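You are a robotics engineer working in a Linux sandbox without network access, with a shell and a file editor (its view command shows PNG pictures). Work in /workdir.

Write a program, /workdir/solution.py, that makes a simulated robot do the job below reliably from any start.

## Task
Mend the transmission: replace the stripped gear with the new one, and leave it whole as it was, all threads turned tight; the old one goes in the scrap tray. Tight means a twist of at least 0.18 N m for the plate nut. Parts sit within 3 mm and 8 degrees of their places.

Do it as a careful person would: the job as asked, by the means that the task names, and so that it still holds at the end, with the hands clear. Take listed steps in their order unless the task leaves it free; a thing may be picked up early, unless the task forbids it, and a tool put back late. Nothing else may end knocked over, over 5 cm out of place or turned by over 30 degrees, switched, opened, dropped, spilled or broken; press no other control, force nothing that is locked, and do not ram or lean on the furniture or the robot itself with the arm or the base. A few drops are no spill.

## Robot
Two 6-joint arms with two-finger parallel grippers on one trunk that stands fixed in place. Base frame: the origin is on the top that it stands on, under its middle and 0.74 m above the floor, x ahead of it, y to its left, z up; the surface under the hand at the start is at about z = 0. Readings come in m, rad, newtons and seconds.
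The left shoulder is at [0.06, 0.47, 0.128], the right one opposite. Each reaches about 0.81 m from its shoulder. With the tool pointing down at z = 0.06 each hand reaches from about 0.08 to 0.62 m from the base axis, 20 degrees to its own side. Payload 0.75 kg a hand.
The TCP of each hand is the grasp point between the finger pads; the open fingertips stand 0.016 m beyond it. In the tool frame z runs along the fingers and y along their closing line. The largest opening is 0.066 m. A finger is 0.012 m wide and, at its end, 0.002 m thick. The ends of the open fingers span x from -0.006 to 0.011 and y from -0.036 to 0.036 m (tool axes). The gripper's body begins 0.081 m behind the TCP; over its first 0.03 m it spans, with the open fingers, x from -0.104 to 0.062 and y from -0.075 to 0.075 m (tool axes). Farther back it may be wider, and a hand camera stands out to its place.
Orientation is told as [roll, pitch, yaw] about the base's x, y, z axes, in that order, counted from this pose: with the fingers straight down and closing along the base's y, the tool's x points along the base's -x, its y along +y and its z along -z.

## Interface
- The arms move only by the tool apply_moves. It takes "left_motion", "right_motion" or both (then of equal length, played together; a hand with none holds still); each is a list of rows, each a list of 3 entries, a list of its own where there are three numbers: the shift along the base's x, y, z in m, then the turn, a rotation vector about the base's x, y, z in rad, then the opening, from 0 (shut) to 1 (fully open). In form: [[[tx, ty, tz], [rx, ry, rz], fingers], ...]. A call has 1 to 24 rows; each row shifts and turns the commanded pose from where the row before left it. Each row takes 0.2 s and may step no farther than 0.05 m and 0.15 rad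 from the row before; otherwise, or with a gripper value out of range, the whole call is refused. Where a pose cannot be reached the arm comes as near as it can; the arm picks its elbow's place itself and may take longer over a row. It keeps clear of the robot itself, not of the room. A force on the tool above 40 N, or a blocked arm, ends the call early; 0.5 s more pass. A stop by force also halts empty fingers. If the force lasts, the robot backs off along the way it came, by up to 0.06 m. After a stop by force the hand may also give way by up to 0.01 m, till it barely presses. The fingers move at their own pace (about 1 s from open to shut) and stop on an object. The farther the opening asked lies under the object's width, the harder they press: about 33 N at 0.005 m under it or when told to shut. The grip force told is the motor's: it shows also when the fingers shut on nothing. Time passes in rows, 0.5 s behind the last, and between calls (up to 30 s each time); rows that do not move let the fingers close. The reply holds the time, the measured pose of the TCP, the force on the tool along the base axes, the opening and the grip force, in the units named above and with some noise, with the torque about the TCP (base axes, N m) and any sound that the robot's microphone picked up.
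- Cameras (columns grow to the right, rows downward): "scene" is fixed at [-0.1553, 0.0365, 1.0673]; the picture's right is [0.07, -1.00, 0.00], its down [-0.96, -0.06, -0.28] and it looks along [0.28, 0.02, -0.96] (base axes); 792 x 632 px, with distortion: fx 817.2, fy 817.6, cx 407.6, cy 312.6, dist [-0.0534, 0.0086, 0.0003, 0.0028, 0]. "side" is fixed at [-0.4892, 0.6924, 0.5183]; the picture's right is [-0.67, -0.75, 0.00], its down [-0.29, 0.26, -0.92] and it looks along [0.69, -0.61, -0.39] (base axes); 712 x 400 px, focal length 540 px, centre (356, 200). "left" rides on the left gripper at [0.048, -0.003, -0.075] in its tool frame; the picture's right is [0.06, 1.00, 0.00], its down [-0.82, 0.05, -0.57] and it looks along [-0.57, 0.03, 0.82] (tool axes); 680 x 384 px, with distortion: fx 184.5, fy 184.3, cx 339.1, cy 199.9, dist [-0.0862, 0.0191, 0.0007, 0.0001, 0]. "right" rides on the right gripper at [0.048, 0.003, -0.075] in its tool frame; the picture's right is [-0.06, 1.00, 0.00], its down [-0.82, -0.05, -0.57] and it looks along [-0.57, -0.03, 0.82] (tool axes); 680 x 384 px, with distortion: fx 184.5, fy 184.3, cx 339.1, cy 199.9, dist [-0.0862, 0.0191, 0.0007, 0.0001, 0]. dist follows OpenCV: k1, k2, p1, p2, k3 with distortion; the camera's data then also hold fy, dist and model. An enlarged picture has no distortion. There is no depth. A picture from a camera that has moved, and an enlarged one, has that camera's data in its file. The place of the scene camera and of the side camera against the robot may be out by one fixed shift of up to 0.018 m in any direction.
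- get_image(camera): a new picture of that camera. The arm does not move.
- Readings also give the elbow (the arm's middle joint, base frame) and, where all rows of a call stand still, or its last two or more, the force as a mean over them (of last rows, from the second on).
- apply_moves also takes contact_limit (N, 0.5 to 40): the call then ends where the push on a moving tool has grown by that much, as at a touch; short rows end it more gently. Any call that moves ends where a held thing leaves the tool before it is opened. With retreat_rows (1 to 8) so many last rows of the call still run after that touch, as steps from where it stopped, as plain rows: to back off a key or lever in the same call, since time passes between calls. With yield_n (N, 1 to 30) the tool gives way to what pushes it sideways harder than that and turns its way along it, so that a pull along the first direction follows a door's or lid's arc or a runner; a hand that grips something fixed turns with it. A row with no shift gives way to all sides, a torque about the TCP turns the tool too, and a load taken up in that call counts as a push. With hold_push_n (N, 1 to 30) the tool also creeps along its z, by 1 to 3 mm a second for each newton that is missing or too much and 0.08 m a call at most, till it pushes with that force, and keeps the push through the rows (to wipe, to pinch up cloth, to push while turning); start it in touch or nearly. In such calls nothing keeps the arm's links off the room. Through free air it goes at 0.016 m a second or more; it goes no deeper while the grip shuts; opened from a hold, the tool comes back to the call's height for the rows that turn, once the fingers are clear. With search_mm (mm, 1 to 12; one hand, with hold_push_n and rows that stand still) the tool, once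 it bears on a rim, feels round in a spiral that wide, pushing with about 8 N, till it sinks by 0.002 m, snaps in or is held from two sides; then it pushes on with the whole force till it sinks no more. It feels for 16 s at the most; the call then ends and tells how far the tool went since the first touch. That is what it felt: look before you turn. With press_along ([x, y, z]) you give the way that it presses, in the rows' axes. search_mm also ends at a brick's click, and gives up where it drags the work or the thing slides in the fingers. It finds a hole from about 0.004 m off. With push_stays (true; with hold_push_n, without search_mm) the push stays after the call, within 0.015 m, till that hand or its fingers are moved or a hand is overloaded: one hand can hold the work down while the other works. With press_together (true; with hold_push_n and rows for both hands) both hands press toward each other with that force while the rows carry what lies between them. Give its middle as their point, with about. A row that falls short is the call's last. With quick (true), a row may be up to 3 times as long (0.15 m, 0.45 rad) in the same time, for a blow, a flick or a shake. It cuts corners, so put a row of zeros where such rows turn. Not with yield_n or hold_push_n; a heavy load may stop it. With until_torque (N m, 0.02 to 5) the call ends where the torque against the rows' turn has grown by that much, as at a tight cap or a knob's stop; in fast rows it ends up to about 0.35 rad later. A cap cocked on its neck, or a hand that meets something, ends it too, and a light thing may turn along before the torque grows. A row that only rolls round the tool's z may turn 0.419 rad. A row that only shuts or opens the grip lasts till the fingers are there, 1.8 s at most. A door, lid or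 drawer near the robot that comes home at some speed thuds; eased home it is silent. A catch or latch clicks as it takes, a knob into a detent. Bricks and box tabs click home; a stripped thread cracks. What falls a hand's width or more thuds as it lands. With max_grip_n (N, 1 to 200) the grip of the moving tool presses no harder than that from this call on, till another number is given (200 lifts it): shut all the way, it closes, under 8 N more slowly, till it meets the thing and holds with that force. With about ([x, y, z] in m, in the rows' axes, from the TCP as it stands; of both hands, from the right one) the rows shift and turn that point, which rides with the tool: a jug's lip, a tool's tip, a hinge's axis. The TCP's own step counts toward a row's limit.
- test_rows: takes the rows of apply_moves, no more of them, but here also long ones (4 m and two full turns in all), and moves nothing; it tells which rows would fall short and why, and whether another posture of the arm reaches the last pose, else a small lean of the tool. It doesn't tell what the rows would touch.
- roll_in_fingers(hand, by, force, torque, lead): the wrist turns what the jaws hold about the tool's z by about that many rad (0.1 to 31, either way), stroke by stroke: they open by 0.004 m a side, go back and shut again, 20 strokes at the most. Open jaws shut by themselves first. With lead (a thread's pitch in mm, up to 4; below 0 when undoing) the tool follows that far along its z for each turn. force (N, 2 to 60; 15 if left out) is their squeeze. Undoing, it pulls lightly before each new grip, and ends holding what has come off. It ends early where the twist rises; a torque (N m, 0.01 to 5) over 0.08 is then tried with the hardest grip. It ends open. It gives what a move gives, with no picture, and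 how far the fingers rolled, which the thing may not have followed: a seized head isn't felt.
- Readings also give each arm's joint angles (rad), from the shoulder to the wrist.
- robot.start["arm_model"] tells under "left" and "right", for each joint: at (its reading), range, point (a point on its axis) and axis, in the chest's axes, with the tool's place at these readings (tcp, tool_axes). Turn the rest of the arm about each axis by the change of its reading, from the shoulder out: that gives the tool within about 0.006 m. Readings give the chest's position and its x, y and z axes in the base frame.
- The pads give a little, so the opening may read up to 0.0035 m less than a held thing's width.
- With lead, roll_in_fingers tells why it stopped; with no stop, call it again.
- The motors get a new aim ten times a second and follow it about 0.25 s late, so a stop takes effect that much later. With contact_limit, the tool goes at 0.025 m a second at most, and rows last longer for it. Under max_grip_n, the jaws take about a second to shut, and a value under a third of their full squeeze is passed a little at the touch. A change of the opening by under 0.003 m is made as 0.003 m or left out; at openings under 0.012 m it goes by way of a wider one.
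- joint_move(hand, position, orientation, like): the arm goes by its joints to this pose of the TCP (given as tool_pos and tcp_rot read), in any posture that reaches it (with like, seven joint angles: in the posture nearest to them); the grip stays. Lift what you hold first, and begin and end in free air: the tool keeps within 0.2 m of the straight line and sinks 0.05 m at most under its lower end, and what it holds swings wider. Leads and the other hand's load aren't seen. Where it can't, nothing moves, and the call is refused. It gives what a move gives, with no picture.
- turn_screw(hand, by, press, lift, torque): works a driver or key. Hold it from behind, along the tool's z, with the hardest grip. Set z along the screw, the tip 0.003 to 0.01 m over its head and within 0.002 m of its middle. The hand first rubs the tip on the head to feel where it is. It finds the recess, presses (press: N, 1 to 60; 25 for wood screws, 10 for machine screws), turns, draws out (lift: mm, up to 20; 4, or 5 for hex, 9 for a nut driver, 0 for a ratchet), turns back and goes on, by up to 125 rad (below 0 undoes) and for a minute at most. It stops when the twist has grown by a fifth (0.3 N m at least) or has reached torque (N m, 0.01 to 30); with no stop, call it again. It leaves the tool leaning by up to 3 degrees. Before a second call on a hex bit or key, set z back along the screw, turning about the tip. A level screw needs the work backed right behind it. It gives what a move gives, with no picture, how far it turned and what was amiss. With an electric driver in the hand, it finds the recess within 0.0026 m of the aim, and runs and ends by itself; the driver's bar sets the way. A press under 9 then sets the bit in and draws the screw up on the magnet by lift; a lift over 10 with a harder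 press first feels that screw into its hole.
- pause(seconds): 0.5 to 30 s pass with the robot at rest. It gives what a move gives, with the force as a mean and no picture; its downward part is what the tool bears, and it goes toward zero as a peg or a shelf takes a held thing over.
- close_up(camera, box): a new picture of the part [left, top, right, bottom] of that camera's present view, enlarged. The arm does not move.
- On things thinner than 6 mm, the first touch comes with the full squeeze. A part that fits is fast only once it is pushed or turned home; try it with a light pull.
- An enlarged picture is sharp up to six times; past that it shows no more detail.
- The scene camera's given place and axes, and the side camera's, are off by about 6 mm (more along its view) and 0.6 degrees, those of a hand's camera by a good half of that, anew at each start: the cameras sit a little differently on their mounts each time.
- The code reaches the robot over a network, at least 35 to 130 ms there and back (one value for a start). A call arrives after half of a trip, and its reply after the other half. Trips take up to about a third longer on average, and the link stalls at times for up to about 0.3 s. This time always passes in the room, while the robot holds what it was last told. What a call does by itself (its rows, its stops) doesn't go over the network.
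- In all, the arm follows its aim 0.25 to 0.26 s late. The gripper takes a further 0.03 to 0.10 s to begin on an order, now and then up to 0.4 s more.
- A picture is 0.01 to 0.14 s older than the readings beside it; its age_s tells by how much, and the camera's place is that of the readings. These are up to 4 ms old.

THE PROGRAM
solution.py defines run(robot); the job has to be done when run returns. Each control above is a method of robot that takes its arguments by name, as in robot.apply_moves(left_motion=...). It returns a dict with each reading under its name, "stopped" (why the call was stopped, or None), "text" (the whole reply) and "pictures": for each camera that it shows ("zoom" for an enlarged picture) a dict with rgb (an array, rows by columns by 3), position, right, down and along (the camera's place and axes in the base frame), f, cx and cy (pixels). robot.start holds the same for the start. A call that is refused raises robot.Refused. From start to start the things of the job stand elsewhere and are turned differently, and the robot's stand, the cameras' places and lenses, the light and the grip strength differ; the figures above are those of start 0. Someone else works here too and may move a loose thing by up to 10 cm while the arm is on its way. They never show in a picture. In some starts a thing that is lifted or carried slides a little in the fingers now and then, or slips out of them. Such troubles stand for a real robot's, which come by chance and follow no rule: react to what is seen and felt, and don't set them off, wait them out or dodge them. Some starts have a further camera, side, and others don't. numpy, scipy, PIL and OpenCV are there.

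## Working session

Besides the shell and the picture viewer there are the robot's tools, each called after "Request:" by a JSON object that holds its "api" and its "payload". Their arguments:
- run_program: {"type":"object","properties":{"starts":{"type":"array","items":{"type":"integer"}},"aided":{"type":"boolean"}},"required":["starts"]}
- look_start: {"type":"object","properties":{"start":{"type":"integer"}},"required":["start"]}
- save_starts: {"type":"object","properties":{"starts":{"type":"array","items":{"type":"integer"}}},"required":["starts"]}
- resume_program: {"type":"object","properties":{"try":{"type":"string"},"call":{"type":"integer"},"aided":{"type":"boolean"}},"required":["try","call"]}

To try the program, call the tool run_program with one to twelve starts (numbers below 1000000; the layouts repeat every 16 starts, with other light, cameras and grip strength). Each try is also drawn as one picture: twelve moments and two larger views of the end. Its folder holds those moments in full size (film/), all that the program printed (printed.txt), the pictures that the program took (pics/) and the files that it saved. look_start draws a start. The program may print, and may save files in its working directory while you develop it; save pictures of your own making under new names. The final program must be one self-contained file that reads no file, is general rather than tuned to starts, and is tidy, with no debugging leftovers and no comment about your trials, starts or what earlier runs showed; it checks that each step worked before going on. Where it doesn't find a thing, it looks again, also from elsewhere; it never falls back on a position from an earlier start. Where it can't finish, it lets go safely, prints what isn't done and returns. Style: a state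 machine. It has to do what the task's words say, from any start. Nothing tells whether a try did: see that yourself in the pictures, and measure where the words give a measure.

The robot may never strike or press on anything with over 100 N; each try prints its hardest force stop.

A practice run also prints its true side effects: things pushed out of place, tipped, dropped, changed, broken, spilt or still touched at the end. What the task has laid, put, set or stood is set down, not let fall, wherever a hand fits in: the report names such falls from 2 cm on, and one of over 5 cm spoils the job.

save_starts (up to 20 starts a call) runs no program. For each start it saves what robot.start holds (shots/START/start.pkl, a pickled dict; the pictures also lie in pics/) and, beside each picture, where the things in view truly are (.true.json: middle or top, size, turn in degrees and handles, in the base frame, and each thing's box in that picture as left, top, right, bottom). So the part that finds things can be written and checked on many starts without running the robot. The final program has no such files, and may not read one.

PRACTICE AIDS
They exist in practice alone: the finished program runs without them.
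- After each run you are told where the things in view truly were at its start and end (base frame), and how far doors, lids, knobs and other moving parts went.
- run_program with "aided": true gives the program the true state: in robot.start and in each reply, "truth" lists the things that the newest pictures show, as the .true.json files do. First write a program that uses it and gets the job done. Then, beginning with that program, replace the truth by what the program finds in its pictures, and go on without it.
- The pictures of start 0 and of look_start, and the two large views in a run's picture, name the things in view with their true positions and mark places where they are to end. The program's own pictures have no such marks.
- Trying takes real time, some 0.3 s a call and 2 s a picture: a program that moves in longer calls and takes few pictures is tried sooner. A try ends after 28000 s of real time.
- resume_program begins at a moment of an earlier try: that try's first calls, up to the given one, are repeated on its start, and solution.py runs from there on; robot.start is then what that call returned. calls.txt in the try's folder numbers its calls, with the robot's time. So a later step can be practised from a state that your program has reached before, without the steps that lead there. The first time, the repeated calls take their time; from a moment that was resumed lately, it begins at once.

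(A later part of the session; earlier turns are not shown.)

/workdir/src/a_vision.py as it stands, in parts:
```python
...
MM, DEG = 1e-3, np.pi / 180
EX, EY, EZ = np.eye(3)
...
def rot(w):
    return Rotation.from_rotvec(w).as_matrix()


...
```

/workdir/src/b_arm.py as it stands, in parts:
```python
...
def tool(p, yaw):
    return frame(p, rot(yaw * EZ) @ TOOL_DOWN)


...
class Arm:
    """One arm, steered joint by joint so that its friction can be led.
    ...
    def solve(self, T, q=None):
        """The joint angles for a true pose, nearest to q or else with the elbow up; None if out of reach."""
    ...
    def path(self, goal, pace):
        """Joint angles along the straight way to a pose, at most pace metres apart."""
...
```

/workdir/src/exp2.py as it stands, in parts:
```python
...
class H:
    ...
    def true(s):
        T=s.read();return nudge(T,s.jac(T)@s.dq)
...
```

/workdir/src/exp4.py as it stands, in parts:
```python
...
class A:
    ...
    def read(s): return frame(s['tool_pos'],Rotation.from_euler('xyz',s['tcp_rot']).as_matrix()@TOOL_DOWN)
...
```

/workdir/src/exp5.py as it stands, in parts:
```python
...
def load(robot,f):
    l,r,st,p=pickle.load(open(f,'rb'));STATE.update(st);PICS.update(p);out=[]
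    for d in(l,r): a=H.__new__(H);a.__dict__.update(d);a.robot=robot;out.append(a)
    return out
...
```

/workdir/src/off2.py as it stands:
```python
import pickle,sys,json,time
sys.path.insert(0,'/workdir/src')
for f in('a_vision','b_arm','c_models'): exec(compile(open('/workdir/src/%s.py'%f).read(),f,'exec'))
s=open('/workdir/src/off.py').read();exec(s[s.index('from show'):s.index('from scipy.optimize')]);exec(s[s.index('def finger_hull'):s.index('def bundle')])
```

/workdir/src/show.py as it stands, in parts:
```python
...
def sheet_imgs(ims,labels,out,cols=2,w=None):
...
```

```bash
cd /workdir; cat src/exp5.py src/run5a.py src/run5b.py; ls runs/011_start1 runs/011_start1/film; python3 -c "
import json;print(json.dumps(json.load(open('shots/1/pics/000_scene.true.json')))[:3500])"; ls shots/1 shots/1/pics
```

```text
RIG=upright([.14,.06,0])
def finger_edges(w,x0=.0025):
    E=[]
    for s in(-1,1):
        A=np.array([x0+.005,s*(w/2-.0001),.016]);B=A-[.01,0,0];C=A+[0,s*.0016,0]
        d1=np.array([.192,s*.466,-1]);d2=np.array([-.354,s*.099,-1])
        E+=[line(A-[.001,0,0],B+[.001,0,0],[0,s,0],DARK,16),line(C+d1*.001,C+d1*.018,[-1,0,0],DARK,20),line(B+d2*.001,B+d2*.018,[0,s,0],DARK,20)]
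    return np.vstack(E)
def finger_hull(w,s,x0=.0025):
    A=np.array([x0+.005,s*w/2,.016]);B=A-[.01,0,0];C=A+[0,s*.002,0]
    return np.array([A,B,C,C+.08*np.array([.192,s*.466,-1]),B+.08*np.array([-.354,0,-1]),B+.08*np.array([-.354,s*.466,-1])])
STATE=dict(keeper=1,pulley=1,nut1=1,nut_1=1,plate=1)
def rig0(eye):
    E=[line([-.0368,-.1,.0645],[-.0368,.1,.0645],EX,BLUE,50)];posts=[];boxes=[]
    if STATE['plate']:
        E+=[line([.022,-.1,.117],[.022,.1,.117],-EX,BLUE,60),line([-.022,-.1,.117],[-.022,.1,.117],EX,LIGHT,60),circle([0,.0138,.1175],.0142,BLUE,side=-1),circle([0,.0138,.1175],.0118,RED)]
        E+=[line([-.022,s*.1,.117],[.022,s*.1,.117],-s*EY,BLUE,14) for s in(-1,1)];boxes=[(np.array([-.0215,-.0995,.108]),np.array([.0215,.0995,.1165]))];posts+=[(0,-.024,.006,.117,.148)]
        if not STATE['pulley']:E+=[circle([0,-.0242,.1175],.0142,BLUE,side=-1),circle([0,-.0242,.1175],.0118,RED)]
    else:
        E+=[line([.0368,-.1,.0645],[.0368,.1,.0645],-EX,BLUE,50),line([-.0342,-.06,.0668],[-.0342,.0002,.0668],-EX,BLUE,20),line([-.026,-.06,.0668],[-.026,.0002,.0668],EX,BLUE,20)]
        posts+=[(0,.0138,.027,.07,.083),(0,-.024,.023,.084,.096),(0,-.024,.007,.07,.148),(0,.086,.007,.066,.127),(0,-.086,.007,.066,.127)]
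    if STATE['pulley']:E+=[circle([0,-.0242,.1353],.0212,RED)];posts+=[(0,-.024,.0205,.117,.1345)]
    if STATE['keeper']:E+=[circle([0,-.0242,.151],.011,GREEN,12,arc=(-1.1,1.1))];posts+=[(0,-.024,.010,.135,.150)]
    for s in(-1,1):
        E+=[line([-.036,s*.1012,.066],[.036,s*.1012,.066],-s*EY,BLUE,20)]
        if STATE['nut1' if s>0 else 'nut_1']:E+=[circle([0,s*.086,.1373],.00307,DARK,10)];posts+=[(0,s*.086,.013,.117,.136)]
    return unhidden(np.vstack(E),eye,posts,boxes)
MOUNT={'left':frame([.048,-.0028,-.0745],rot([-0.4899,-0.461,1.4595])),'right':frame([.048,.0028,-.0745],rot([-0.4689,-0.4972,1.5745]))}
WIDE=[120,0,560,248];NEAR=[240,100,440,213];MID=[200,40,480,198]
class H(Arm):
    def begin(s,p,yaw):
        s.mount=MOUNT[s.side];s.command=tool(p,yaw);s.take_reply(s.robot.joint_move(hand=s.side,position=p,orientation=[0,0,yaw]))
    def shot(s,box,tag=''):
        p=s.robot.close_up(camera=s.side,box=box)['pictures']['zoom'];v=View(p);v.pose=s.pose@s.mount
        for k in(-1,1): v.cover(apply(inv(s.mount),finger_hull(s['width'],k)),6)
        DATA.append(dict(tag=tag,side=s.side,pic=p,true=s.pose,read=s.reading(),mount=s.mount,w=s['width'],q=s.q,state=dict(STATE),n=s.robot._n));return v
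    def fingers(s):
        v=s.shot([250,120,430,222],'finger');v.covered[:]=0;f=search_fit(v,lambda e:finger_edges(s['width']),inv(s.mount),adjoint(s.mount)@spread(.25,3.5)@adjoint(s.mount).T,.8)
        s.mount=inv(f.pose);say('fingers',f.share,between(MOUNT[s.side],s.mount).round(4))
    def look(s,tag='rig',box=WIDE):
        v=s.shot(box,tag);A=-adjoint(inv(RIG)@s.pose);Hm=A@s.sensitivity();B=adjoint(inv(RIG)@v.pose);S=Hm@s.cov@Hm.T+B@spread(.08,.15)@B.T;prior=inv(v.pose)@RIG
        f=search_fit(v,rig0,prior,S,.7,8);T=s.pose
        if f.share>.45: s.learn(Hm,S,between(prior,f.pose),f.cov)
        DATA[-1]['fit']=RIG@inv(f.pose)
        say('  look',tag,round(f.share,2),f.count,'strain',round(f.strain,1),'moved',((s.pose-T)[:3,3]*1e3).round(1),(between(T,s.pose)[:3]/DEG).round(2),(s.offsets/DEG).round(2),(s.base[:3,3]*1e3).round(1))
def szoom(robot,cam,p,h,tag=''):
    v=View(PICS[cam]);u=v.pixel(np.array(p));r=h*v.f[0]/np.linalg.norm(p-v.pose[:3,3]);W,Hh=v.size
    z=robot.close_up(camera=cam,box=[int(max(0,u[0]-r)),int(max(0,u[1]-r*Hh/W)),int(min(W,u[0]+r)),int(min(Hh,u[1]+r*Hh/W))])['pictures']['zoom']
    DATA.append(dict(tag=tag,side=cam,pic=z,n=robot._n))
def reach(h,name,y,ztip,width,yaw,hover):
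    say('=====',name);P=np.array([.14,y,ztip+.016]);h.opening=min(.066,width+.014)
    h.move(tool([.14,y,hover],yaw));h.move(tool([.14,y,hover],yaw));h.look(name+' above');h.shot([240,60,440,173],name+' above zoom')
    h.settle(tool([.14,y,hover],yaw),.0015,.005,.02);h.move(tool(P+[0,0,.012],yaw),.008);h.look(name+' near');h.move(tool(P+[0,0,.005],yaw),.004);h.settle(tool(P,yaw));h.shot(NEAR,name+' at');return P
def carry(h,name,y,zfoot,yaw,lift,park,parkyaw=None):
    G=h.pose;h.shot(NEAR,name+' gripped');szoom(h.robot,'scene',G[:3,3],.06,name+' gripped')
    h.move(shifted(G,.008*EZ),.003,free=False,push=-8 if name=='keeper' else 0)
    STATE[name]=0
    h.move(tool([.14,y,G[2,3]+.022],yaw),.004,free=False)
    h.move(tool([.14,y,lift],yaw),.005);h.shot(NEAR,name+' held');h.shot(WIDE,name+' held wide');szoom(h.robot,'scene',G[:3,3],.06,name+' off')
    parkyaw=yaw if parkyaw is None else parkyaw;z=G[2,3]-zfoot
    if name=='old': h.move(tool([.2,y-.03,lift],yaw));h.move(tool([.225,-.1,lift],parkyaw));z+=.004
    if name=='plate': h.move(tool([.14,-.02,lift+.01],yaw))
    h.move(tool([*park,lift],parkyaw));h.move(tool([*park,z+.015],parkyaw),.02);h.settle(tool([*park,z+.006],parkyaw),.002,.002)
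    h.move(tool([*park,z-.002],parkyaw),.002,free=False);h['contact_force'][2]<7 and h.move(tool([*park,z-.004],parkyaw),.002,free=False);h.set_fingers(h['width']+.014)
    h.shot(NEAR,name+' laid');h.move(shifted(h.pose,.04*EZ),.012);h.shot([240,60,440,173],name+' lying');h.move(tool([*park,.18],parkyaw));h.shot(WIDE,name+' lying wide')
def take(h,name,y,zfoot,ztip,width,yaw,hover,lift,park,parkyaw=None):
    reach(h,name,y,ztip,width,yaw,hover);h.set_fingers(0);carry(h,name,y,zfoot,yaw,lift,park,parkyaw)
def unscrew(h,name,y,yaw0,yaw1,park,parkyaw):
    P=reach(h,name,y,.125,.022,yaw0,.19);stroke=yaw1-yaw0;turned=0
    print(name,h.robot.test_rows(**{h.side+'_motion':[[[0,0,0],[0,0,stroke/12],.5]]*12})['text'])
    for i in range(16):
        h.set_fingers(0);q=h.q;z0=h.pose[2,3];n=int(stroke/.4)+1;sg=np.sign(h.axes[5,2])
        J=h.chain(q)[1];up=np.linalg.solve(J,np.r_[0,0,0,h.chain(q)[0][2,:3]])
        h.play([q+h.sag+np.r_[0,0,0,0,0,sg*stroke*k/n]+up*.001*stroke*k/n/6.28+.5*h.slack*np.sign(up)*[0,1,1,0,1,0] for k in range(1,n+1)]);turned+=stroke
        z1=h.pose[2,3];say('turned',turned,'rise',(z1-z0)*1e3)
        if turned>25:
            h.move(shifted(h.pose,.005*EZ),.003,free=False);say('pull',(h.pose[2,3]-z1)*1e3);szoom(h.robot,'scene',P,.04,name+' pulled')
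            if h.pose[2,3]-z1>.003: break
        h.set_fingers(.036);G=P+[0,0,.001*turned/6.28];h.move(tool(G,yaw0));h.settle(tool(G,yaw0),.001,.002,.03)
    carry(h,name,y,.117+.001*turned/6.28+.005,yaw1,.185,park,parkyaw)
def save(robot,L,R):
    pickle.dump([{k:v for k,v in a.__dict__.items() if k!='robot'} for a in(L,R)]+[STATE,PICS],open('state%d.pkl'%robot._n,'wb'));print('saved',robot._n)
def load(robot,f):
    l,r,st,p=pickle.load(open(f,'rb'));STATE.update(st);PICS.update(p);out=[]
    for d in(l,r): a=H.__new__(H);a.__dict__.update(d);a.robot=robot;out.append(a)
    return out
PICS={};LS=tool([.1,.27,.25],-90*DEG);RS=tool([.1,-.27,.25],90*DEG)
def survey(h,poses,tag):
    for p,yaw in poses: h.move(tool(p,yaw*DEG));h.move(tool(p,yaw*DEG));h.look(tag);h.shot(MID,tag+' mid')
def run(robot):
    PICS.update(robot.start['pictures']);L,R=H(robot,'left'),H(robot,'right');D=DEG
    try:
        R.begin([.1,-.27,.25],90*D);L.begin([.17,.1,.22],0);L.fingers()
        survey(L,[([.17,.1,.21],0),([.14,.1,.2],-60),([.12,.1,.2],-130),([.12,.08,.2],-90)],'survey')
        unscrew(L,'nut1',.146,-200*D,60*D,[.02,.15],-90*D);L.move(LS);save(robot,L,R)
        R.opening=.066;R.move(tool([.17,-.02,.21],0));R.fingers();survey(R,[([.17,-.02,.21],0),([.14,-.02,.2],60),([.12,0,.2],130),([.12,0,.2],90)],'survey')
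        take(R,'keeper',.0358,.136,.139,.022,90*D,.195,.185,[-.01,-.27])
        take(R,'pulley',.0358,.117,.119,.042,90*D,.19,.18,[-.01,-.21]);save(robot,L,R)
        unscrew(R,'nut_1',-.026,-75*D,135*D,[.05,-.29],90*D);save(robot,L,R)
    finally: pickle.dump(DATA,open('data.pkl','wb'))
def run(robot):
    L,R=load(robot,'/workdir/runs/009_start1/state264.pkl');D=DEG
    try:
        R.opening=.066;survey(R,[([.14,.0,.19],90),([.14,.03,.17],60)],'bare plate')
        take(R,'plate',.06,.108,.106,.046,90*D,.175,.168,[.115,-.21]);save(robot,L,R)
        R.opening=.066;survey(R,[([.14,.0,.19],90),([.16,.02,.18],30),([.17,.02,.18],0),([.12,.02,.18],130),([.14,.036,.175],-60)],'open')
        for c in('scene','side'): szoom(robot,c,np.array([.14,.06,.1]),.07,'open')
        take(R,'spacer',.0358,.097,.098,.021,90*D,.18,.175,[.05,-.23])
        take(R,'output',.0358,.084,.085,.045,90*D,.18,.175,[-.01,-.14]);save(robot,L,R)
        R.move(RS);L.opening=.066;survey(L,[([.14,.1,.19],-90),([.16,.08,.18],-30),([.17,.07,.18],0),([.12,.08,.18],-130),([.14,.074,.17],-90)],'half')
        take(L,'pinion',.0738,.083,.092,.030,-90*D,.17,.17,[.03,.22]);L.move(LS);save(robot,L,R)
        R.move(tool([.14,0,.17],0));take(R,'old',.0738,.070,.072,.053,-60*D,.15,.15,[.225,-.22],0);R.move(RS);save(robot,L,R)
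        L.opening=.066;survey(L,[([.14,.1,.19],-90),([.16,.08,.18],-30),([.17,.07,.18],0),([.12,.08,.18],-130),([.14,.074,.17],-90),([.14,.074,.14],-90),([.14,.074,.11],-90)],'empty')
        L.move(tool([.14,.074,.18],-90*D))
        for c in('scene','side'): szoom(robot,c,np.array([.14,.06,.1]),.07,'empty')
        save(robot,L,R)
    finally: pickle.dump(DATA,open('data.pkl','wb'))
runs/011_start1:
calls.txt
data.pkl
film
film.png
log.txt
pics
printed.txt
solution.py

runs/011_start1/film:
00_303s.png
01_319s.png
02_337s.png
03_375s.png
04_395s.png
05_417s.png
06_440s.png
07_464s.png
08_488s.png
09_542s.png
10_571s.png
11_591s.png
{"time_s": 0.0, "things": [{"name": "lower sleeve", "centre": [0.14, 0.036, 0.077], "size": [0.02, 0.02, 0.014], "yaw": -90.0, "tilt": 0, "foot_top_z": [0.07, 0.084]}, {"name": "new gear", "centre": [0.131, 0.242, 0.006], "size": [0.053, 0.052, 0.013], "yaw": -10.0, "tilt": 0, "foot_top_z": [0.0, 0.013], "box": [324, 444, 370, 485]}, {"name": "brass pinion", "centre": [0.14, 0.074, 0.094], "size": [0.03, 0.029, 0.024], "yaw": -90.0, "tilt": 0, "foot_top_z": [0.083, 0.106], "box": [436, 346, 458, 362]}, {"name": "output gear", "centre": [0.14, 0.036, 0.09], "size": [0.045, 0.044, 0.013], "yaw": -90.0, "tilt": 0, "foot_top_z": [0.084, 0.096], "box": [457, 331, 485, 353]}, {"name": "bearing plate", "centre": [0.14, 0.06, 0.112], "size": [0.2, 0.044, 0.009], "yaw": -90.0, "tilt": 0, "foot_top_z": [0.108, 0.117], "box": [380, 295, 519, 375]}, {"name": "output pulley", "centre": [0.14, 0.036, 0.126], "size": [0.042, 0.042, 0.018], "yaw": -90.0, "tilt": 0, "foot_top_z": [0.117, 0.135], "box": [450, 301, 484, 330]}, {"name": "plate nut", "centre": [0.14, 0.146, 0.127], "size": [0.025, 0.025, 0.02], "yaw": -90.0, "tilt": 0, "foot_top_z": [0.117, 0.137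], "box": [391, 336, 412, 360]}, {"name": "plate nut", "centre": [0.14, -0.026, 0.127], "size": [0.025, 0.025, 0.02], "yaw": -90.0, "tilt": 0, "foot_top_z": [0.117, 0.137], "box": [490, 285, 510, 307]}, {"name": "shaft keeper", "centre": [0.14, 0.036, 0.144], "size": [0.022, 0.022, 0.015], "yaw": -90.0, "tilt": 0, "foot_top_z": [0.136, 0.151], "box": [459, 294, 476, 313]}, {"name": "stripped gear", "centre": [0.14, 0.074, 0.076], "size": [0.053, 0.052, 0.013], "yaw": -90.0, "tilt": 0, "foot_top_z": [0.07, 0.083], "box": [428, 351, 466, 375]}, {"name": "scrap tray", "top": [0.225, -0.22, 0.004], "size": [0.118, 0.098], "yaw": -90.0}, {"name": "leaflet", "centre": [0.292, 0.328, 0.133], "size": [0.42, 0.193, 0.265], "yaw": -90.0, "tilt": 0, "foot_top_z": [0.0, 0.265], "box": [-5, 180, 383, 567]}, {"name": "scrap tray", "centre": [0.225, -0.22, 0.013], "size": [0.13, 0.11, 0.025], "yaw": -90.0, "tilt": 0, "foot_top_z": [0.0, 0.025], "box": [489, 257, 591, 323]}, {"name": "pine blank", "centre": [0.4, -0.24, 0.01], "size": [0.09, 0.06, 0.019], "yaw": 91.0, "tilt": 0, "foot_top_z": [0.0, 0.019], "box": [439, 227, 500, 266]}, {"name": "cordless driver", "centre": [0.533, 0.187, 0.028], "size": [0.145, 0.223, 0.056], "yaw": 90.0, "tilt": 0, "foot_top_z": [0.0, 0.056]}, {"name": "driver chuck", "centre": [0.45, 0.281, 0.028], "moves": "turns", "axis": [0.0, 1.0, 0.0], "pivot": [0.45, 0.28, 0.028], "now": 0.0, "shut_open": [0.0, 360.0]}]}
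shots/1:
pics
start.pkl

shots/1/pics:
000_left.json
000_left.png
000_left.true.json
000_right.json
000_right.png
000_right.true.json
000_scene.json
000_scene.png
000_scene.true.json
000_side.json
000_side.png
000_side.true.json
```

View /workdir/start0/pics/000_scene.png

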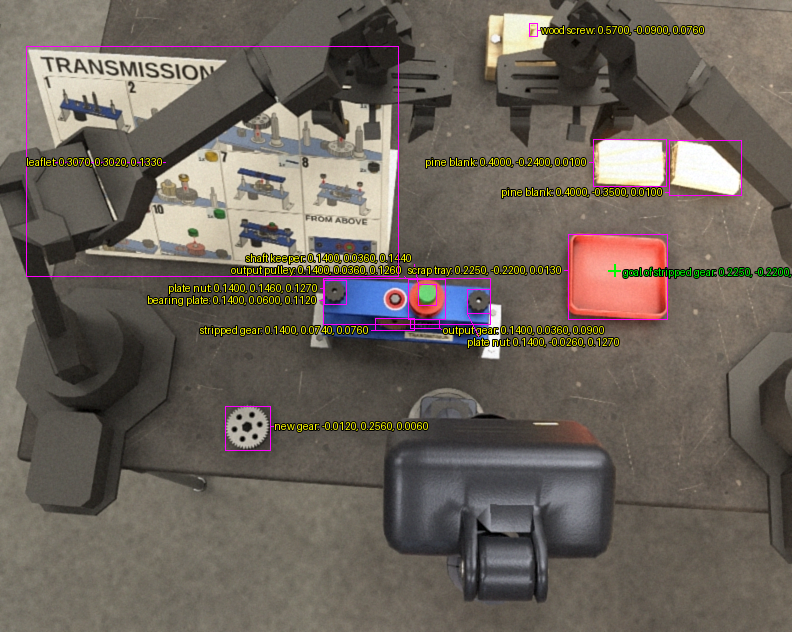

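```bash
cd /workdir; cat src/show.py; python3 - <<'E'
import pickle,sys,json,numpy as np
sys.path.insert(0,'src')
from show import sheet_imgs
ims=[]
for k in range(16):
    s=pickle.load(open(f'shots/{k}/start.pkl','rb'));ims.append(s['pictures']['scene']['rgb'])
    T={}
    for c in('scene','left','right','side'):
        try:
            for t in json.load(open(f'shots/{k}/pics/000_{c}.true.json'))['things']:
                if 'centre' in t: T[(t['name'],tuple(t['centre']))]=t
        except FileNotFoundError: pass
    print(k,np.round(s['pictures']['scene']['position'],2),s['left_tool_pos'],s['right_tool_pos'],[(n,c[:2],t.get('yaw')) for (n,c),t in T.items() if c[0]<.36 and abs(c[0]-.14)>.002])
sheet_imgs(ims,[str(k) for k in range(16)],'/tmp/s.png',4,480)
E
```

```text
import pickle,sys,numpy as np
from PIL import Image, ImageDraw
def sheet_imgs(ims,labels,out,cols=2,w=None):
    ims=[Image.fromarray(np.uint8(i)) if not isinstance(i,Image.Image) else i for i in ims]
    if w: ims=[i.resize((w,int(i.height*w/i.width)),Image.LANCZOS) for i in ims]
    W=max(i.width for i in ims);rows=[ims[i:i+cols] for i in range(0,len(ims),cols)]
    H=[max(i.height for i in r) for r in rows]
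    S=Image.new('RGB',(W*cols,sum(H)));y=0;k=0
    for r,h in zip(rows,H):
        for j,i in enumerate(r):
            S.paste(i,(j*W,y));ImageDraw.Draw(S).text((j*W+3,y+2),str(labels[k]),fill=(255,255,0));k+=1
        y+=h
    S.save(out)
if __name__=='__main__':
    D=pickle.load(open(sys.argv[1]+'/data.pkl','rb'))
    if len(sys.argv)==2:
        print([(i,d['tag'],d['side'][0]) for i,d in enumerate(D)])
    else:
        idx=[int(a) for a in sys.argv[4:]]
        sheet_imgs([D[i]['pic']['rgb'] for i in idx],['%d %s %s'%(i,D[i]['tag'],D[i]['side']) for i in idx],'/tmp/s.png',int(sys.argv[2]),int(sys.argv[3]) or None)
0 [-0.16  0.04  1.07] [0.2704, 0.1026, 0.3001] [0.2755, -0.0878, 0.2998] [('new gear', (-0.012, 0.256), -105.0), ('leaflet', (0.307, 0.302), -91.0), ('scrap tray', (0.225, -0.22), -90.0)]
1 [-0.43  0.64  0.72] [0.267, 0.1092, 0.3] [0.2671, -0.1092, 0.3004] [('new gear', (0.131, 0.242), -10.0), ('leaflet', (0.292, 0.328), -90.0), ('scrap tray', (0.225, -0.22), -90.0)]
2 [-0.36  0.73  0.67] [0.2719, 0.0966, 0.2999] [0.2675, -0.1091, 0.3] [('new gear', (0.023, 0.311), -24.0), ('leaflet', (0.284, 0.321), -91.0), ('scrap tray', (0.225, -0.22), -90.0)]
3 [-0.21  0.04  1.11] [0.2633, 0.119, 0.3004] [0.397, -0.4693, 0.2929] [('new gear', (0.077, 0.296), 34.0), ('leaflet', (0.29, 0.317), -87.0), ('wood block', (0.226, -0.7), -125.0)]
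4 [-0.2   0.11  1.03] [0.3101, 0.1695, 0.3005] [0.2709, -0.0994, 0.3005] [('new gear', (0.075, 0.309), 80.0), ('leaflet', (0.298, 0.283), -88.0), ('scrap tray', (0.225, -0.22), -90.0)]
5 [-0.32 -0.53  0.68] [0.305, 0.1788, 0.3006] [0.2769, -0.0812, 0.2996] [('new gear', (0.008, 0.297), -91.0), ('leaflet', (0.299, 0.317), -89.0), ('scrap tray', (0.225, -0.22), -90.0)]
6 [-0.12 -0.1   1.06] [0.2634, 0.1184, 0.3] [0.2642, -0.1154, 0.3006] [('new gear', (0.053, 0.194), 144.0), ('leaflet', (0.304, 0.298), -90.0), ('scrap tray', (0.225, -0.22), -90.0)]
7 [-0.28  0.17  1.04] [0.255, 0.1356, 0.3008] [0.2723, -0.0972, 0.3004] [('new gear', (0.113, 0.305), -131.0), ('leaflet', (0.306, 0.349), -90.0), ('scrap tray', (0.225, -0.22), -90.0)]
8 [-0.35  0.75  0.64] [0.259, 0.1277, 0.3003] [0.2762, -0.0837, 0.3001] [('new gear', (0.067, 0.325), 55.0), ('leaflet', (0.291, 0.326), -89.0), ('scrap tray', (0.225, -0.22), -90.0)]
9 [-0.48  0.77  0.47] [0.2669, 0.1103, 0.3002] [0.2732, -0.0941, 0.2995] [('new gear', (0.009, 0.259), 140.0), ('scrap tray', (0.225, -0.22), -90.0), ('leaflet', (0.293, 0.345), -89.0)]
10 [-0.24  0.07  1.1 ] [0.2677, 0.1093, 0.3003] [0.3964, -0.4695, 0.2938] [('new gear', (-0.006, 0.241), 58.0), ('leaflet', (0.29, 0.339), -86.0), ('wood block', (0.226, -0.7), -125.0)]
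11 [-0.56  0.72  0.35] [0.2641, 0.1147, 0.3007] [0.2731, -0.0935, 0.3005] [('new gear', (0.006, 0.294), -174.0), ('leaflet', (0.309, 0.335), -90.0), ('scrap tray', (0.225, -0.22), -90.0)]
12 [-0.14  0.12  1.11] [0.3226, 0.2666, 0.3014] [0.3008, -0.4698, 0.3251] [('new gear', (0.101, 0.264), 128.0), ('leaflet', (0.295, 0.298), -91.0)]
13 [-0.38  0.7   0.67] [0.2656, 0.1127, 0.3002] [0.3006, -0.4697, 0.325] [('new gear', (0.066, 0.318), 89.0), ('leaflet', (0.294, 0.337), -87.0), ('wood block', (0.226, -0.7), -125.0)]
14 [-0.53 -0.53  0.34] [0.3068, 0.1747, 0.3009] [0.2607, -0.1227, 0.3007] [('new gear', (0.088, 0.27), 91.0), ('leaflet', (0.295, 0.309), -93.0), ('scrap tray', (0.225, -0.22), -90.0)]
15 [-0.29  0.53  0.82] [0.3069, 0.1755, 0.3006] [0.2595, -0.1258, 0.3008] [('new gear', (0.027, 0.19), -70.0), ('leaflet', (0.301, 0.257), -90.0), ('scrap tray', (0.225, -0.22), -90.0)]
```

View /tmp/s.png

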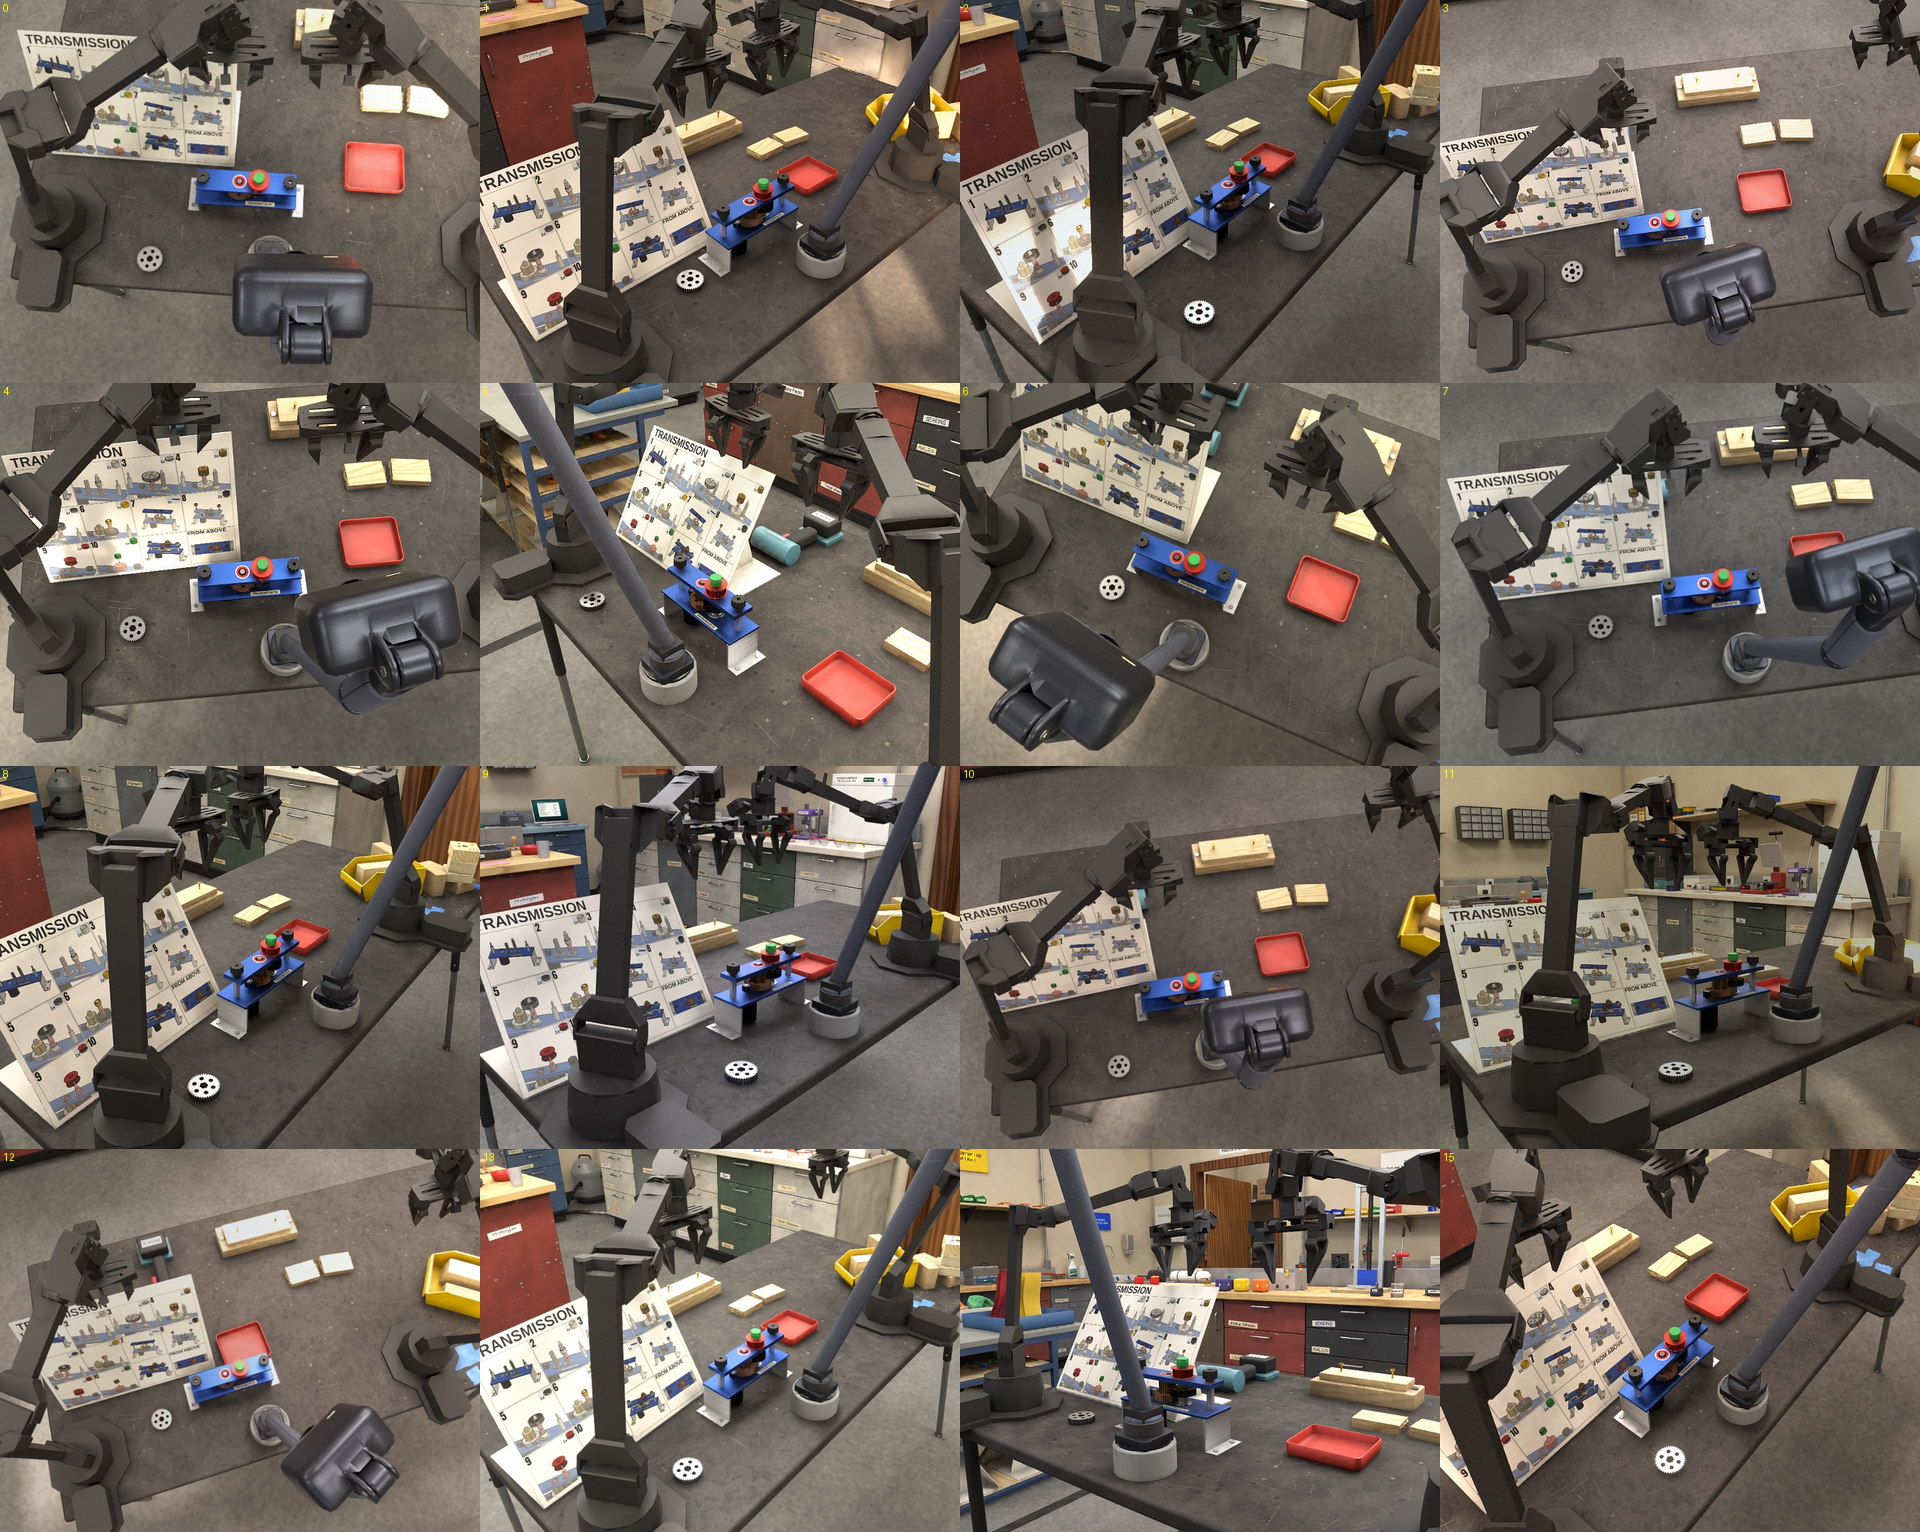

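```bash
cd /workdir; cat > /tmp/t.py <<'E'
exec(open('/workdir/src/off2.py').read())
class Rb: start=pickle.load(open('/workdir/shots/1/start.pkl','rb'))
R=Arm(Rb,'right');L=Arm(Rb,'left')
print(np.degrees(R.limits).round(0));print(R.points.round(4),R.axes.round(2),R.zero,R.home.round(3))
def top(a,x,y,h,lean=0):
    z=.02;best=None
    while z<.4:
        T=tool([x,y,z],h*DEG);T[:3,:3]=rot(lean*DEG*EX)@T[:3,:3]
        q=a.solve(T)
        if q is not None: best=(round(z,3),np.degrees(q).round(0))
        z+=.002
    return best
for off in([0]*6,[0,3,3,0,0,0],[0,-3,-3,0,0,0],[0,3,-3,0,3,0],[0,0,0,0,-3,0],[0,0,0,0,3,0]):
    R.offsets=np.array(off)*DEG;print(off,top(R,.14,.0737,-60),top(R,.14,.0737,-60,4)[0],top(R,.14,.0356,90)[0])
R.offsets*=0
print(top(L,.14,.0356,-90),top(L,.14,-.026,-90),top(L,.14,-.1,-90),top(L,.25,-.02,-90))
for a,pts in((L,[(.14,.146),(.14,.074),(.14,.036),(0,.2),(0,.32),(.13,.25),(.1,.33)]),(R,[(.14,-.026),(.14,.036),(.14,.074),(0,-.2),(0,-.32),(.12,-.2),(.225,-.22)])):
    for p in pts:
        print(a.side,p,[h for h in range(-180,180,10) if a.solve(tool([*p,.09],h*DEG)) is None],[a.solve(tool([*p,z],0)) is not None for z in(.018,.1,.19,.25)], np.degrees(a.solve(tool([*p,.09],0))).round(0))
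E
python3 /tmp/t.py; grep -n "old" -A22 runs/010_start1/log.txt | cut -c1-170 | head -50
```

```text
[[-175.  175.]
 [-104.   70.]
 [   2.  178.]
 [-175.  175.]
 [-105.  126.]
 [-175.  175.]]
[[ 0.06   -0.4701  0.0801]
 [ 0.06   -0.4701  0.1281]
 [ 0.1273 -0.3529  0.4025]
 [ 0.2214 -0.1889  0.4677]
 [ 0.2685 -0.107   0.5003]
 [ 0.2678 -0.1082  0.3956]] [[ 0.    0.    1.  ]
 [-0.87  0.5   0.  ]
 [-0.87  0.5   0.  ]
 [ 0.47  0.82  0.33]
 [-0.87  0.5   0.  ]
 [-0.01 -0.01 -1.  ]] [1.0496 0.2616 0.9769 0.     1.9165 1.0444] [[-1.    -0.005 -0.006  0.267]
 [-0.004  1.    -0.012 -0.109]
 [ 0.006 -0.012 -1.     0.301]
 [ 0.     0.     0.     1.   ]]
[0, 0, 0, 0, 0, 0] (0.182, array([ 82.,  51.,  16.,   0., 112., 142.])) 0.21 0.252
[0, 3, 3, 0, 0, 0] (0.182, array([ 82.,  48.,  13.,   0., 112., 142.])) 0.21 0.252
[0, -3, -3, 0, 0, 0] (0.182, array([ 82.,  54.,  19.,   0., 112., 142.])) 0.21 0.252
[0, 3, -3, 0, 3, 0] (0.182, array([ 82.,  48.,  19.,   0., 109., 142.])) 0.21 0.252
[0, 0, 0, 0, -3, 0] (0.182, array([ 82.,  51.,  16.,   0., 115., 142.])) 0.21 0.25
[0, 0, 0, 0, 3, 0] (0.182, array([ 82.,  51.,  16.,   0., 109., 142.])) 0.21 0.252
(0.332, array([ 80.,  27.,  29.,  -0., 123., -10.])) (0.266, array([ 81.,  43.,  16.,  -0., 122.,  -9.])) (0.116, array([ 82.,  59.,  15.,  -0., 106.,  -8.])) (0.228, array([ 69.,  46.,  17.,  -0., 117., -21.]))
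left (0.14, 0.146) [100, 110] [True, True, True, True] [ 76.   1. 116.   0.  63.  76.]
left (0.14, 0.074) [100] [True, True, True, True] [79. 13. 99.  0. 67. 78.]
left (0.14, 0.036) [100] [True, True, True, True] [80. 20. 90.  0. 71. 79.]
left (0, 0.2) [80] [True, True, True, True] [103.  -9. 127.   0.  61. 102.]
left (0, 0.32) [70] [True, True, True, True] [112. -33. 147.   0.  66. 112.]
left (0.13, 0.25) [110] [True, True, True, True] [ 72. -17. 136.   0.  62.  72.]
left (0.1, 0.33) [100, 110] [True, True, True, True] [ 74. -37. 149.   0.  68.  74.]
right (0.14, -0.026) [-100] [True, True, True, True] [80. 22. 87.  0. 72. 80.]
right (0.14, 0.036) [-100] [True, True, True, True] [81. 34. 66.  0. 80. 81.]
right (0.14, 0.074) [-100] [True, True, False, False] [82. 44. 49.  0. 87. 82.]
right (0, -0.2) [-80] [True, True, True, True] [103.  -9. 127.   0.  61. 102.]
right (0, -0.32) [-70] [True, True, True, True] [112. -33. 147.   0.  66. 112.]
right (0.12, -0.2) [-100] [True, True, True, True] [ 77.  -9. 127.   0.  61.  77.]
right (0.225, -0.22) [-130, -120] [True, True, True, True] [ 57.  -5. 123.   0.  62.  57.]
130:===== old
131-181 r move<reach<take t448 [141.1  -4.8 163.6] [-4.8 -0.3 -7.5] lag [ -4.2  81.6 -14.1] F [0.3, -0.5, 8.8] Mz 0.07 w 0.0646 0.1 ['stops so far: 1, the hardest at 46 N
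132-182 r move<reach<take t449 [136.2  -4.  165. ] [ -6.8  -1.3 -15.9] lag [  0.7  80.8 -15.1] F [-0.2, 0.0, 8.8] Mz -0.02 w 0.0643 0.1 ['stops so far: 2, the hardest at 
133:  look old above 0.81 120 strain 1.1 moved [-0.8  2.2 -1.2] [ 0.03 -0.02 -0.1 ] [ 0.15 -0.09 -0.1  -2.2   2.77 -4.1 ] [ 1.9  1.4 -1.2]
134-185 r move<settle<reach<take t450 [129.6  -0.7 162.6] [ -8.2  -2.7 -24.3] lag [  7.5  78.5 -11.9] F [1.0, 7.3, 2.8] Mz 0.0 w 0.064 0.2 ['stops so far: 3, the hardest 
135-186 r move<settle<reach<take t451 [124.5   1.5 163.4] [ -8.9  -4.2 -32.3] lag [ 15.   76.  -12.5] F [-0.1, 1.5, 8.5] Mz -0.09 w 0.0643 0.0 ['stops so far: 4, the hard
136-187 r move<settle<reach<take t452 [120.6   3.5 164.2] [ -9.3  -5.6 -38.8] lag [ 19.9  75.4 -13. ] F [-0.7, 1.8, 8.6] Mz -0.06 w 0.065 0.1 ['stops so far: 5, the harde
137-188 r move<settle<reach<take t453 [117.    5.8 164.6] [ -9.4  -6.8 -44.4] lag [ 23.4  73.  -13.2] F [0.9, 8.7, 3.0] Mz -0.02 w 0.0646 0.1 ['stops so far: 6, the harde
138-189 r move<settle<reach<take t454 [113.8   8.9 164. ] [ -9.3  -8.  -50.1] lag [ 26.6  70.3 -12.6] F [0.0, 7.3, 2.2] Mz 0.01 w 0.0624 0.0 ['stops so far: 7, the hardes
139-190 r move<settle<reach<take t455 [109.2  13.1 162.2] [ -8.9  -8.8 -54. ] lag [ 31.3  66.  -10.9] F [0.8, 9.8, 2.8] Mz 0.0 w 0.0637 0.1 ['stops so far: 8, the hardest
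140-191 r move<settle<reach<take t456 [105.   19.2 161.3] [ -7.8  -8.8 -58.5] lag [ 35.6  59.7 -10. ] F [-0.2, 11.0, 8.4] Mz -0.02 w 0.0656 0.1 ['stops so far: 9, the har
141-192 r move<settle<reach<take t457 [116.7  28.3 150.3] [ -6.9  -8.7 -61.2] lag [23.5 50.5  0.9] F [6.6, 26.6, -0.6] Mz 0.34 w 0.0637 6.4 ['stops so far: 10, the hardes
142-193 r move<reach<take t459 [116.4  44.9 128.2] [ -3.1  -3.9 -64. ] lag [ 23.2  30.1 -33.6] F [-2.0, -7.8, -1.6] Mz -0.02 w 0.0659 0.1 ['stops so far: 11, the hardest 
143:  look old near 0.84 97 strain 4.2 moved [ 0.5  1.4 -0.7] [-0.11  0.19  0.13] [ 0.09  0.04 -0.23 -2.2   2.55 -4.11] [ 1.7  1.7 -1.2]
144-195 r move<reach<take t461 [118.2  48.2 127.6] [ -3.   -3.7 -65.5] lag [ 21.8  31.  -34.5] F [0.8, 3.0, 4.3] Mz -0.11 w 0.065 0.0 ['stops so far: 12, the hardest at 5
145-196 r move<settle<reach<take t462 [118.9  48.1 127.3] [ -2.7  -3.7 -65.8] lag [ 20.6  26.8 -44.8] F [-0.1, -1.6, 0.3] Mz -0.01 w 0.0656 0.2 ['stops so far: 13, the ha
146-197 r move<settle<reach<take t463 [142.   74.2  85.5] [ -0.1  -0.2 -60.2] lag [-2.7  5.1  2.2] F [-1.1, -9.1, -0.8] Mz -0.04 w 0.0659 0.1 ['stops so far: 13, the hard
147-198 r move<settle<reach<take t464 [140.3  72.7  86.3] [  0.1   0.1 -60. ] lag [-5.8  3.8 16.2] F [1.9, 11.7, 0.7] Mz -0.01 w 0.0659 0.1 ['stops so far: 13, the hardes
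148-199 r move<settle<reach<take t464 [138.9  73.5  87.5] [ -0.3   0.4 -60.1] lag [-3.4  4.2  2.4] F [-1.8, -9.7, -1.1] Mz 0.02 w 0.0659 0.0 ['stops so far: 13, the harde
149-200 r move<settle<reach<take t465 [140.2  73.6  88.2] [ -0.1   0.  -60. ] lag [-3.2  4.1  2.1] F [-0.8, -10.2, -1.6] Mz -0.01 w 0.0659 0.1 ['stops so far: 13, the har
150-202 r set_fingers<take t467 [140.1  73.7  88.2] [ -0.1  -0.  -60. ] lag [-3.5  3.8  9. ] F [-0.6, 1.6, 0.0] Mz -0.01 w 0.0518 32.9 ['stops so far: 13, the hardest at 
151-205 r move<carry<take t468 [139.9  74.  101.4] [ -0.1  -0.  -60. ] lag [-3.5  4.4 15.6] F [-1.0, -7.5, -5.6] Mz 0.01 w 0.0518 33.0 ['stops so far: 13, the hardest at 
152-206 r move<carry<take t469 [139.7  74.1 110.2] [ -0.1  -0.  -60. ] lag [-3.4  3.8 20.6] F [-0.1, -1.4, -4.3] Mz -0.01 w 0.0518 33.0 ['stops so far: 13, the hardest at
153-207 r move<carry<take t472 [139.7  74.6 148.3] [ -0.2  -0.2 -59.8] lag [-3.2  2.5  3.7] F [-1.8, -12.3, -4.3] Mz 0.04 w 0.0518 33.1 ['stops so far: 13, the hardest at
154-211 r move<carry<take t473 [207.9  41.4 150. ] [  0.   -0.1 -60.7] lag [-10.4   3.3  16.6] F [3.7, 11.7, -0.6] Mz 0.01 w 0.0518 33.0 ['stops so far: 13, the hardest a
155-212 r move<carry<take t474 [222.9 -97.9 153.4] [0.5 0.2 0.2] lag [-4.9  0.5  8.7] F [2.1, 7.1, -0.7] Mz 0.02 w 0.0518 32.6 ['stops so far: 13, the hardest at 58 N']
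156-213 r move<carry<take t476 [ 224.9 -219.4  152. ] [0.6 0.1 0.5] lag [-3.6 -0.   3.9] F [3.2, 5.1, -0.9] Mz -0.03 w 0.0518 32.9 ['stops so far: 13, the hardest at 58 N
157-214 r move<carry<take t478 [ 222.2 -224.    37. ] [-0.5  0.2  0.3] lag [-2.6  3.7 -4.5] F [0.5, 1.1, 0.3] Mz 0.03 w 0.0518 32.6 ['stops so far: 13, the hardest at 58 
158-215 r move<settle<carry<take t478 [ 225.  -220.3   29. ] [-0.1 -0.1  0.4] lag [-1.2  5.4 -3.5] F [-0.1, -1.5, 0.0] Mz -0.02 w 0.0518 32.9 ['stops so far: 13, the hard
159-216 r move<carry<take t480 [ 225.2 -220.2   23. ] [ 0.1 -0.3  0.1] lag [-3.4  2.7 -8.2] F [-2.4, -3.5, 18.1] Mz -0.04 w 0.0518 33.1 ['stops so far: 13, the hardest at
160-217 r set_fingers<carry<take t481 [ 224.8 -219.5   23.6] [ 0.2 -0.3  0.3] lag [-0.9  5.6  1.2] F [-0.5, 0.6, -1.3] Mz 0.06 w 0.0659 0.0 ['stops so far: 13, the hardes
161-219 r move<carry<take t483 [ 226.5 -215.9   68.1] [ 1.  -0.7 -0.1] lag [-1.1  4.7  4.5] F [1.2, 1.2, -4.9] Mz -0.07 w 0.0659 0.0 ['stops so far: 13, the hardest at 58
162-221 r move<carry<take t484 [ 225.9 -218.   179.3] [ 0.4 -0.3 -0.5] lag [-2.6  1.9  6.2] F [-0.2, 0.5, -3.7] Mz 0.0 w 0.0659 0.1 ['stops so far: 13, the hardest at 58 
163-223 r move t486 [ 101.1 -269.6  253.1] [-0.  -0.1 89.3] lag [-4.1 -0.8  1.2] F [-0.3, 0.7, -3.4] Mz -0.03 w 0.0659 0.1 ['stops so far: 13, the hardest at 58 N']
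164-224 l move<survey t488 [139.  100.5 178.5] [ -0.5   1.9 -90. ] lag [ 4.6 -5.8  5.3] F [-1.3, 5.4, -1.4] Mz 0.0 w 0.0659 0.0 ['stops so far: 13, the hardest at 58 N']
165-225 l move<survey t488 [140.7  97.7 189.2] [  0.1  -0.  -90. ] lag [ 1.7 -2.2 12.3] F [0.4, -0.2, -3.9] Mz 0.0 w 0.0659 0.0 ['stops so far: 13, the hardest at 58 N']
```

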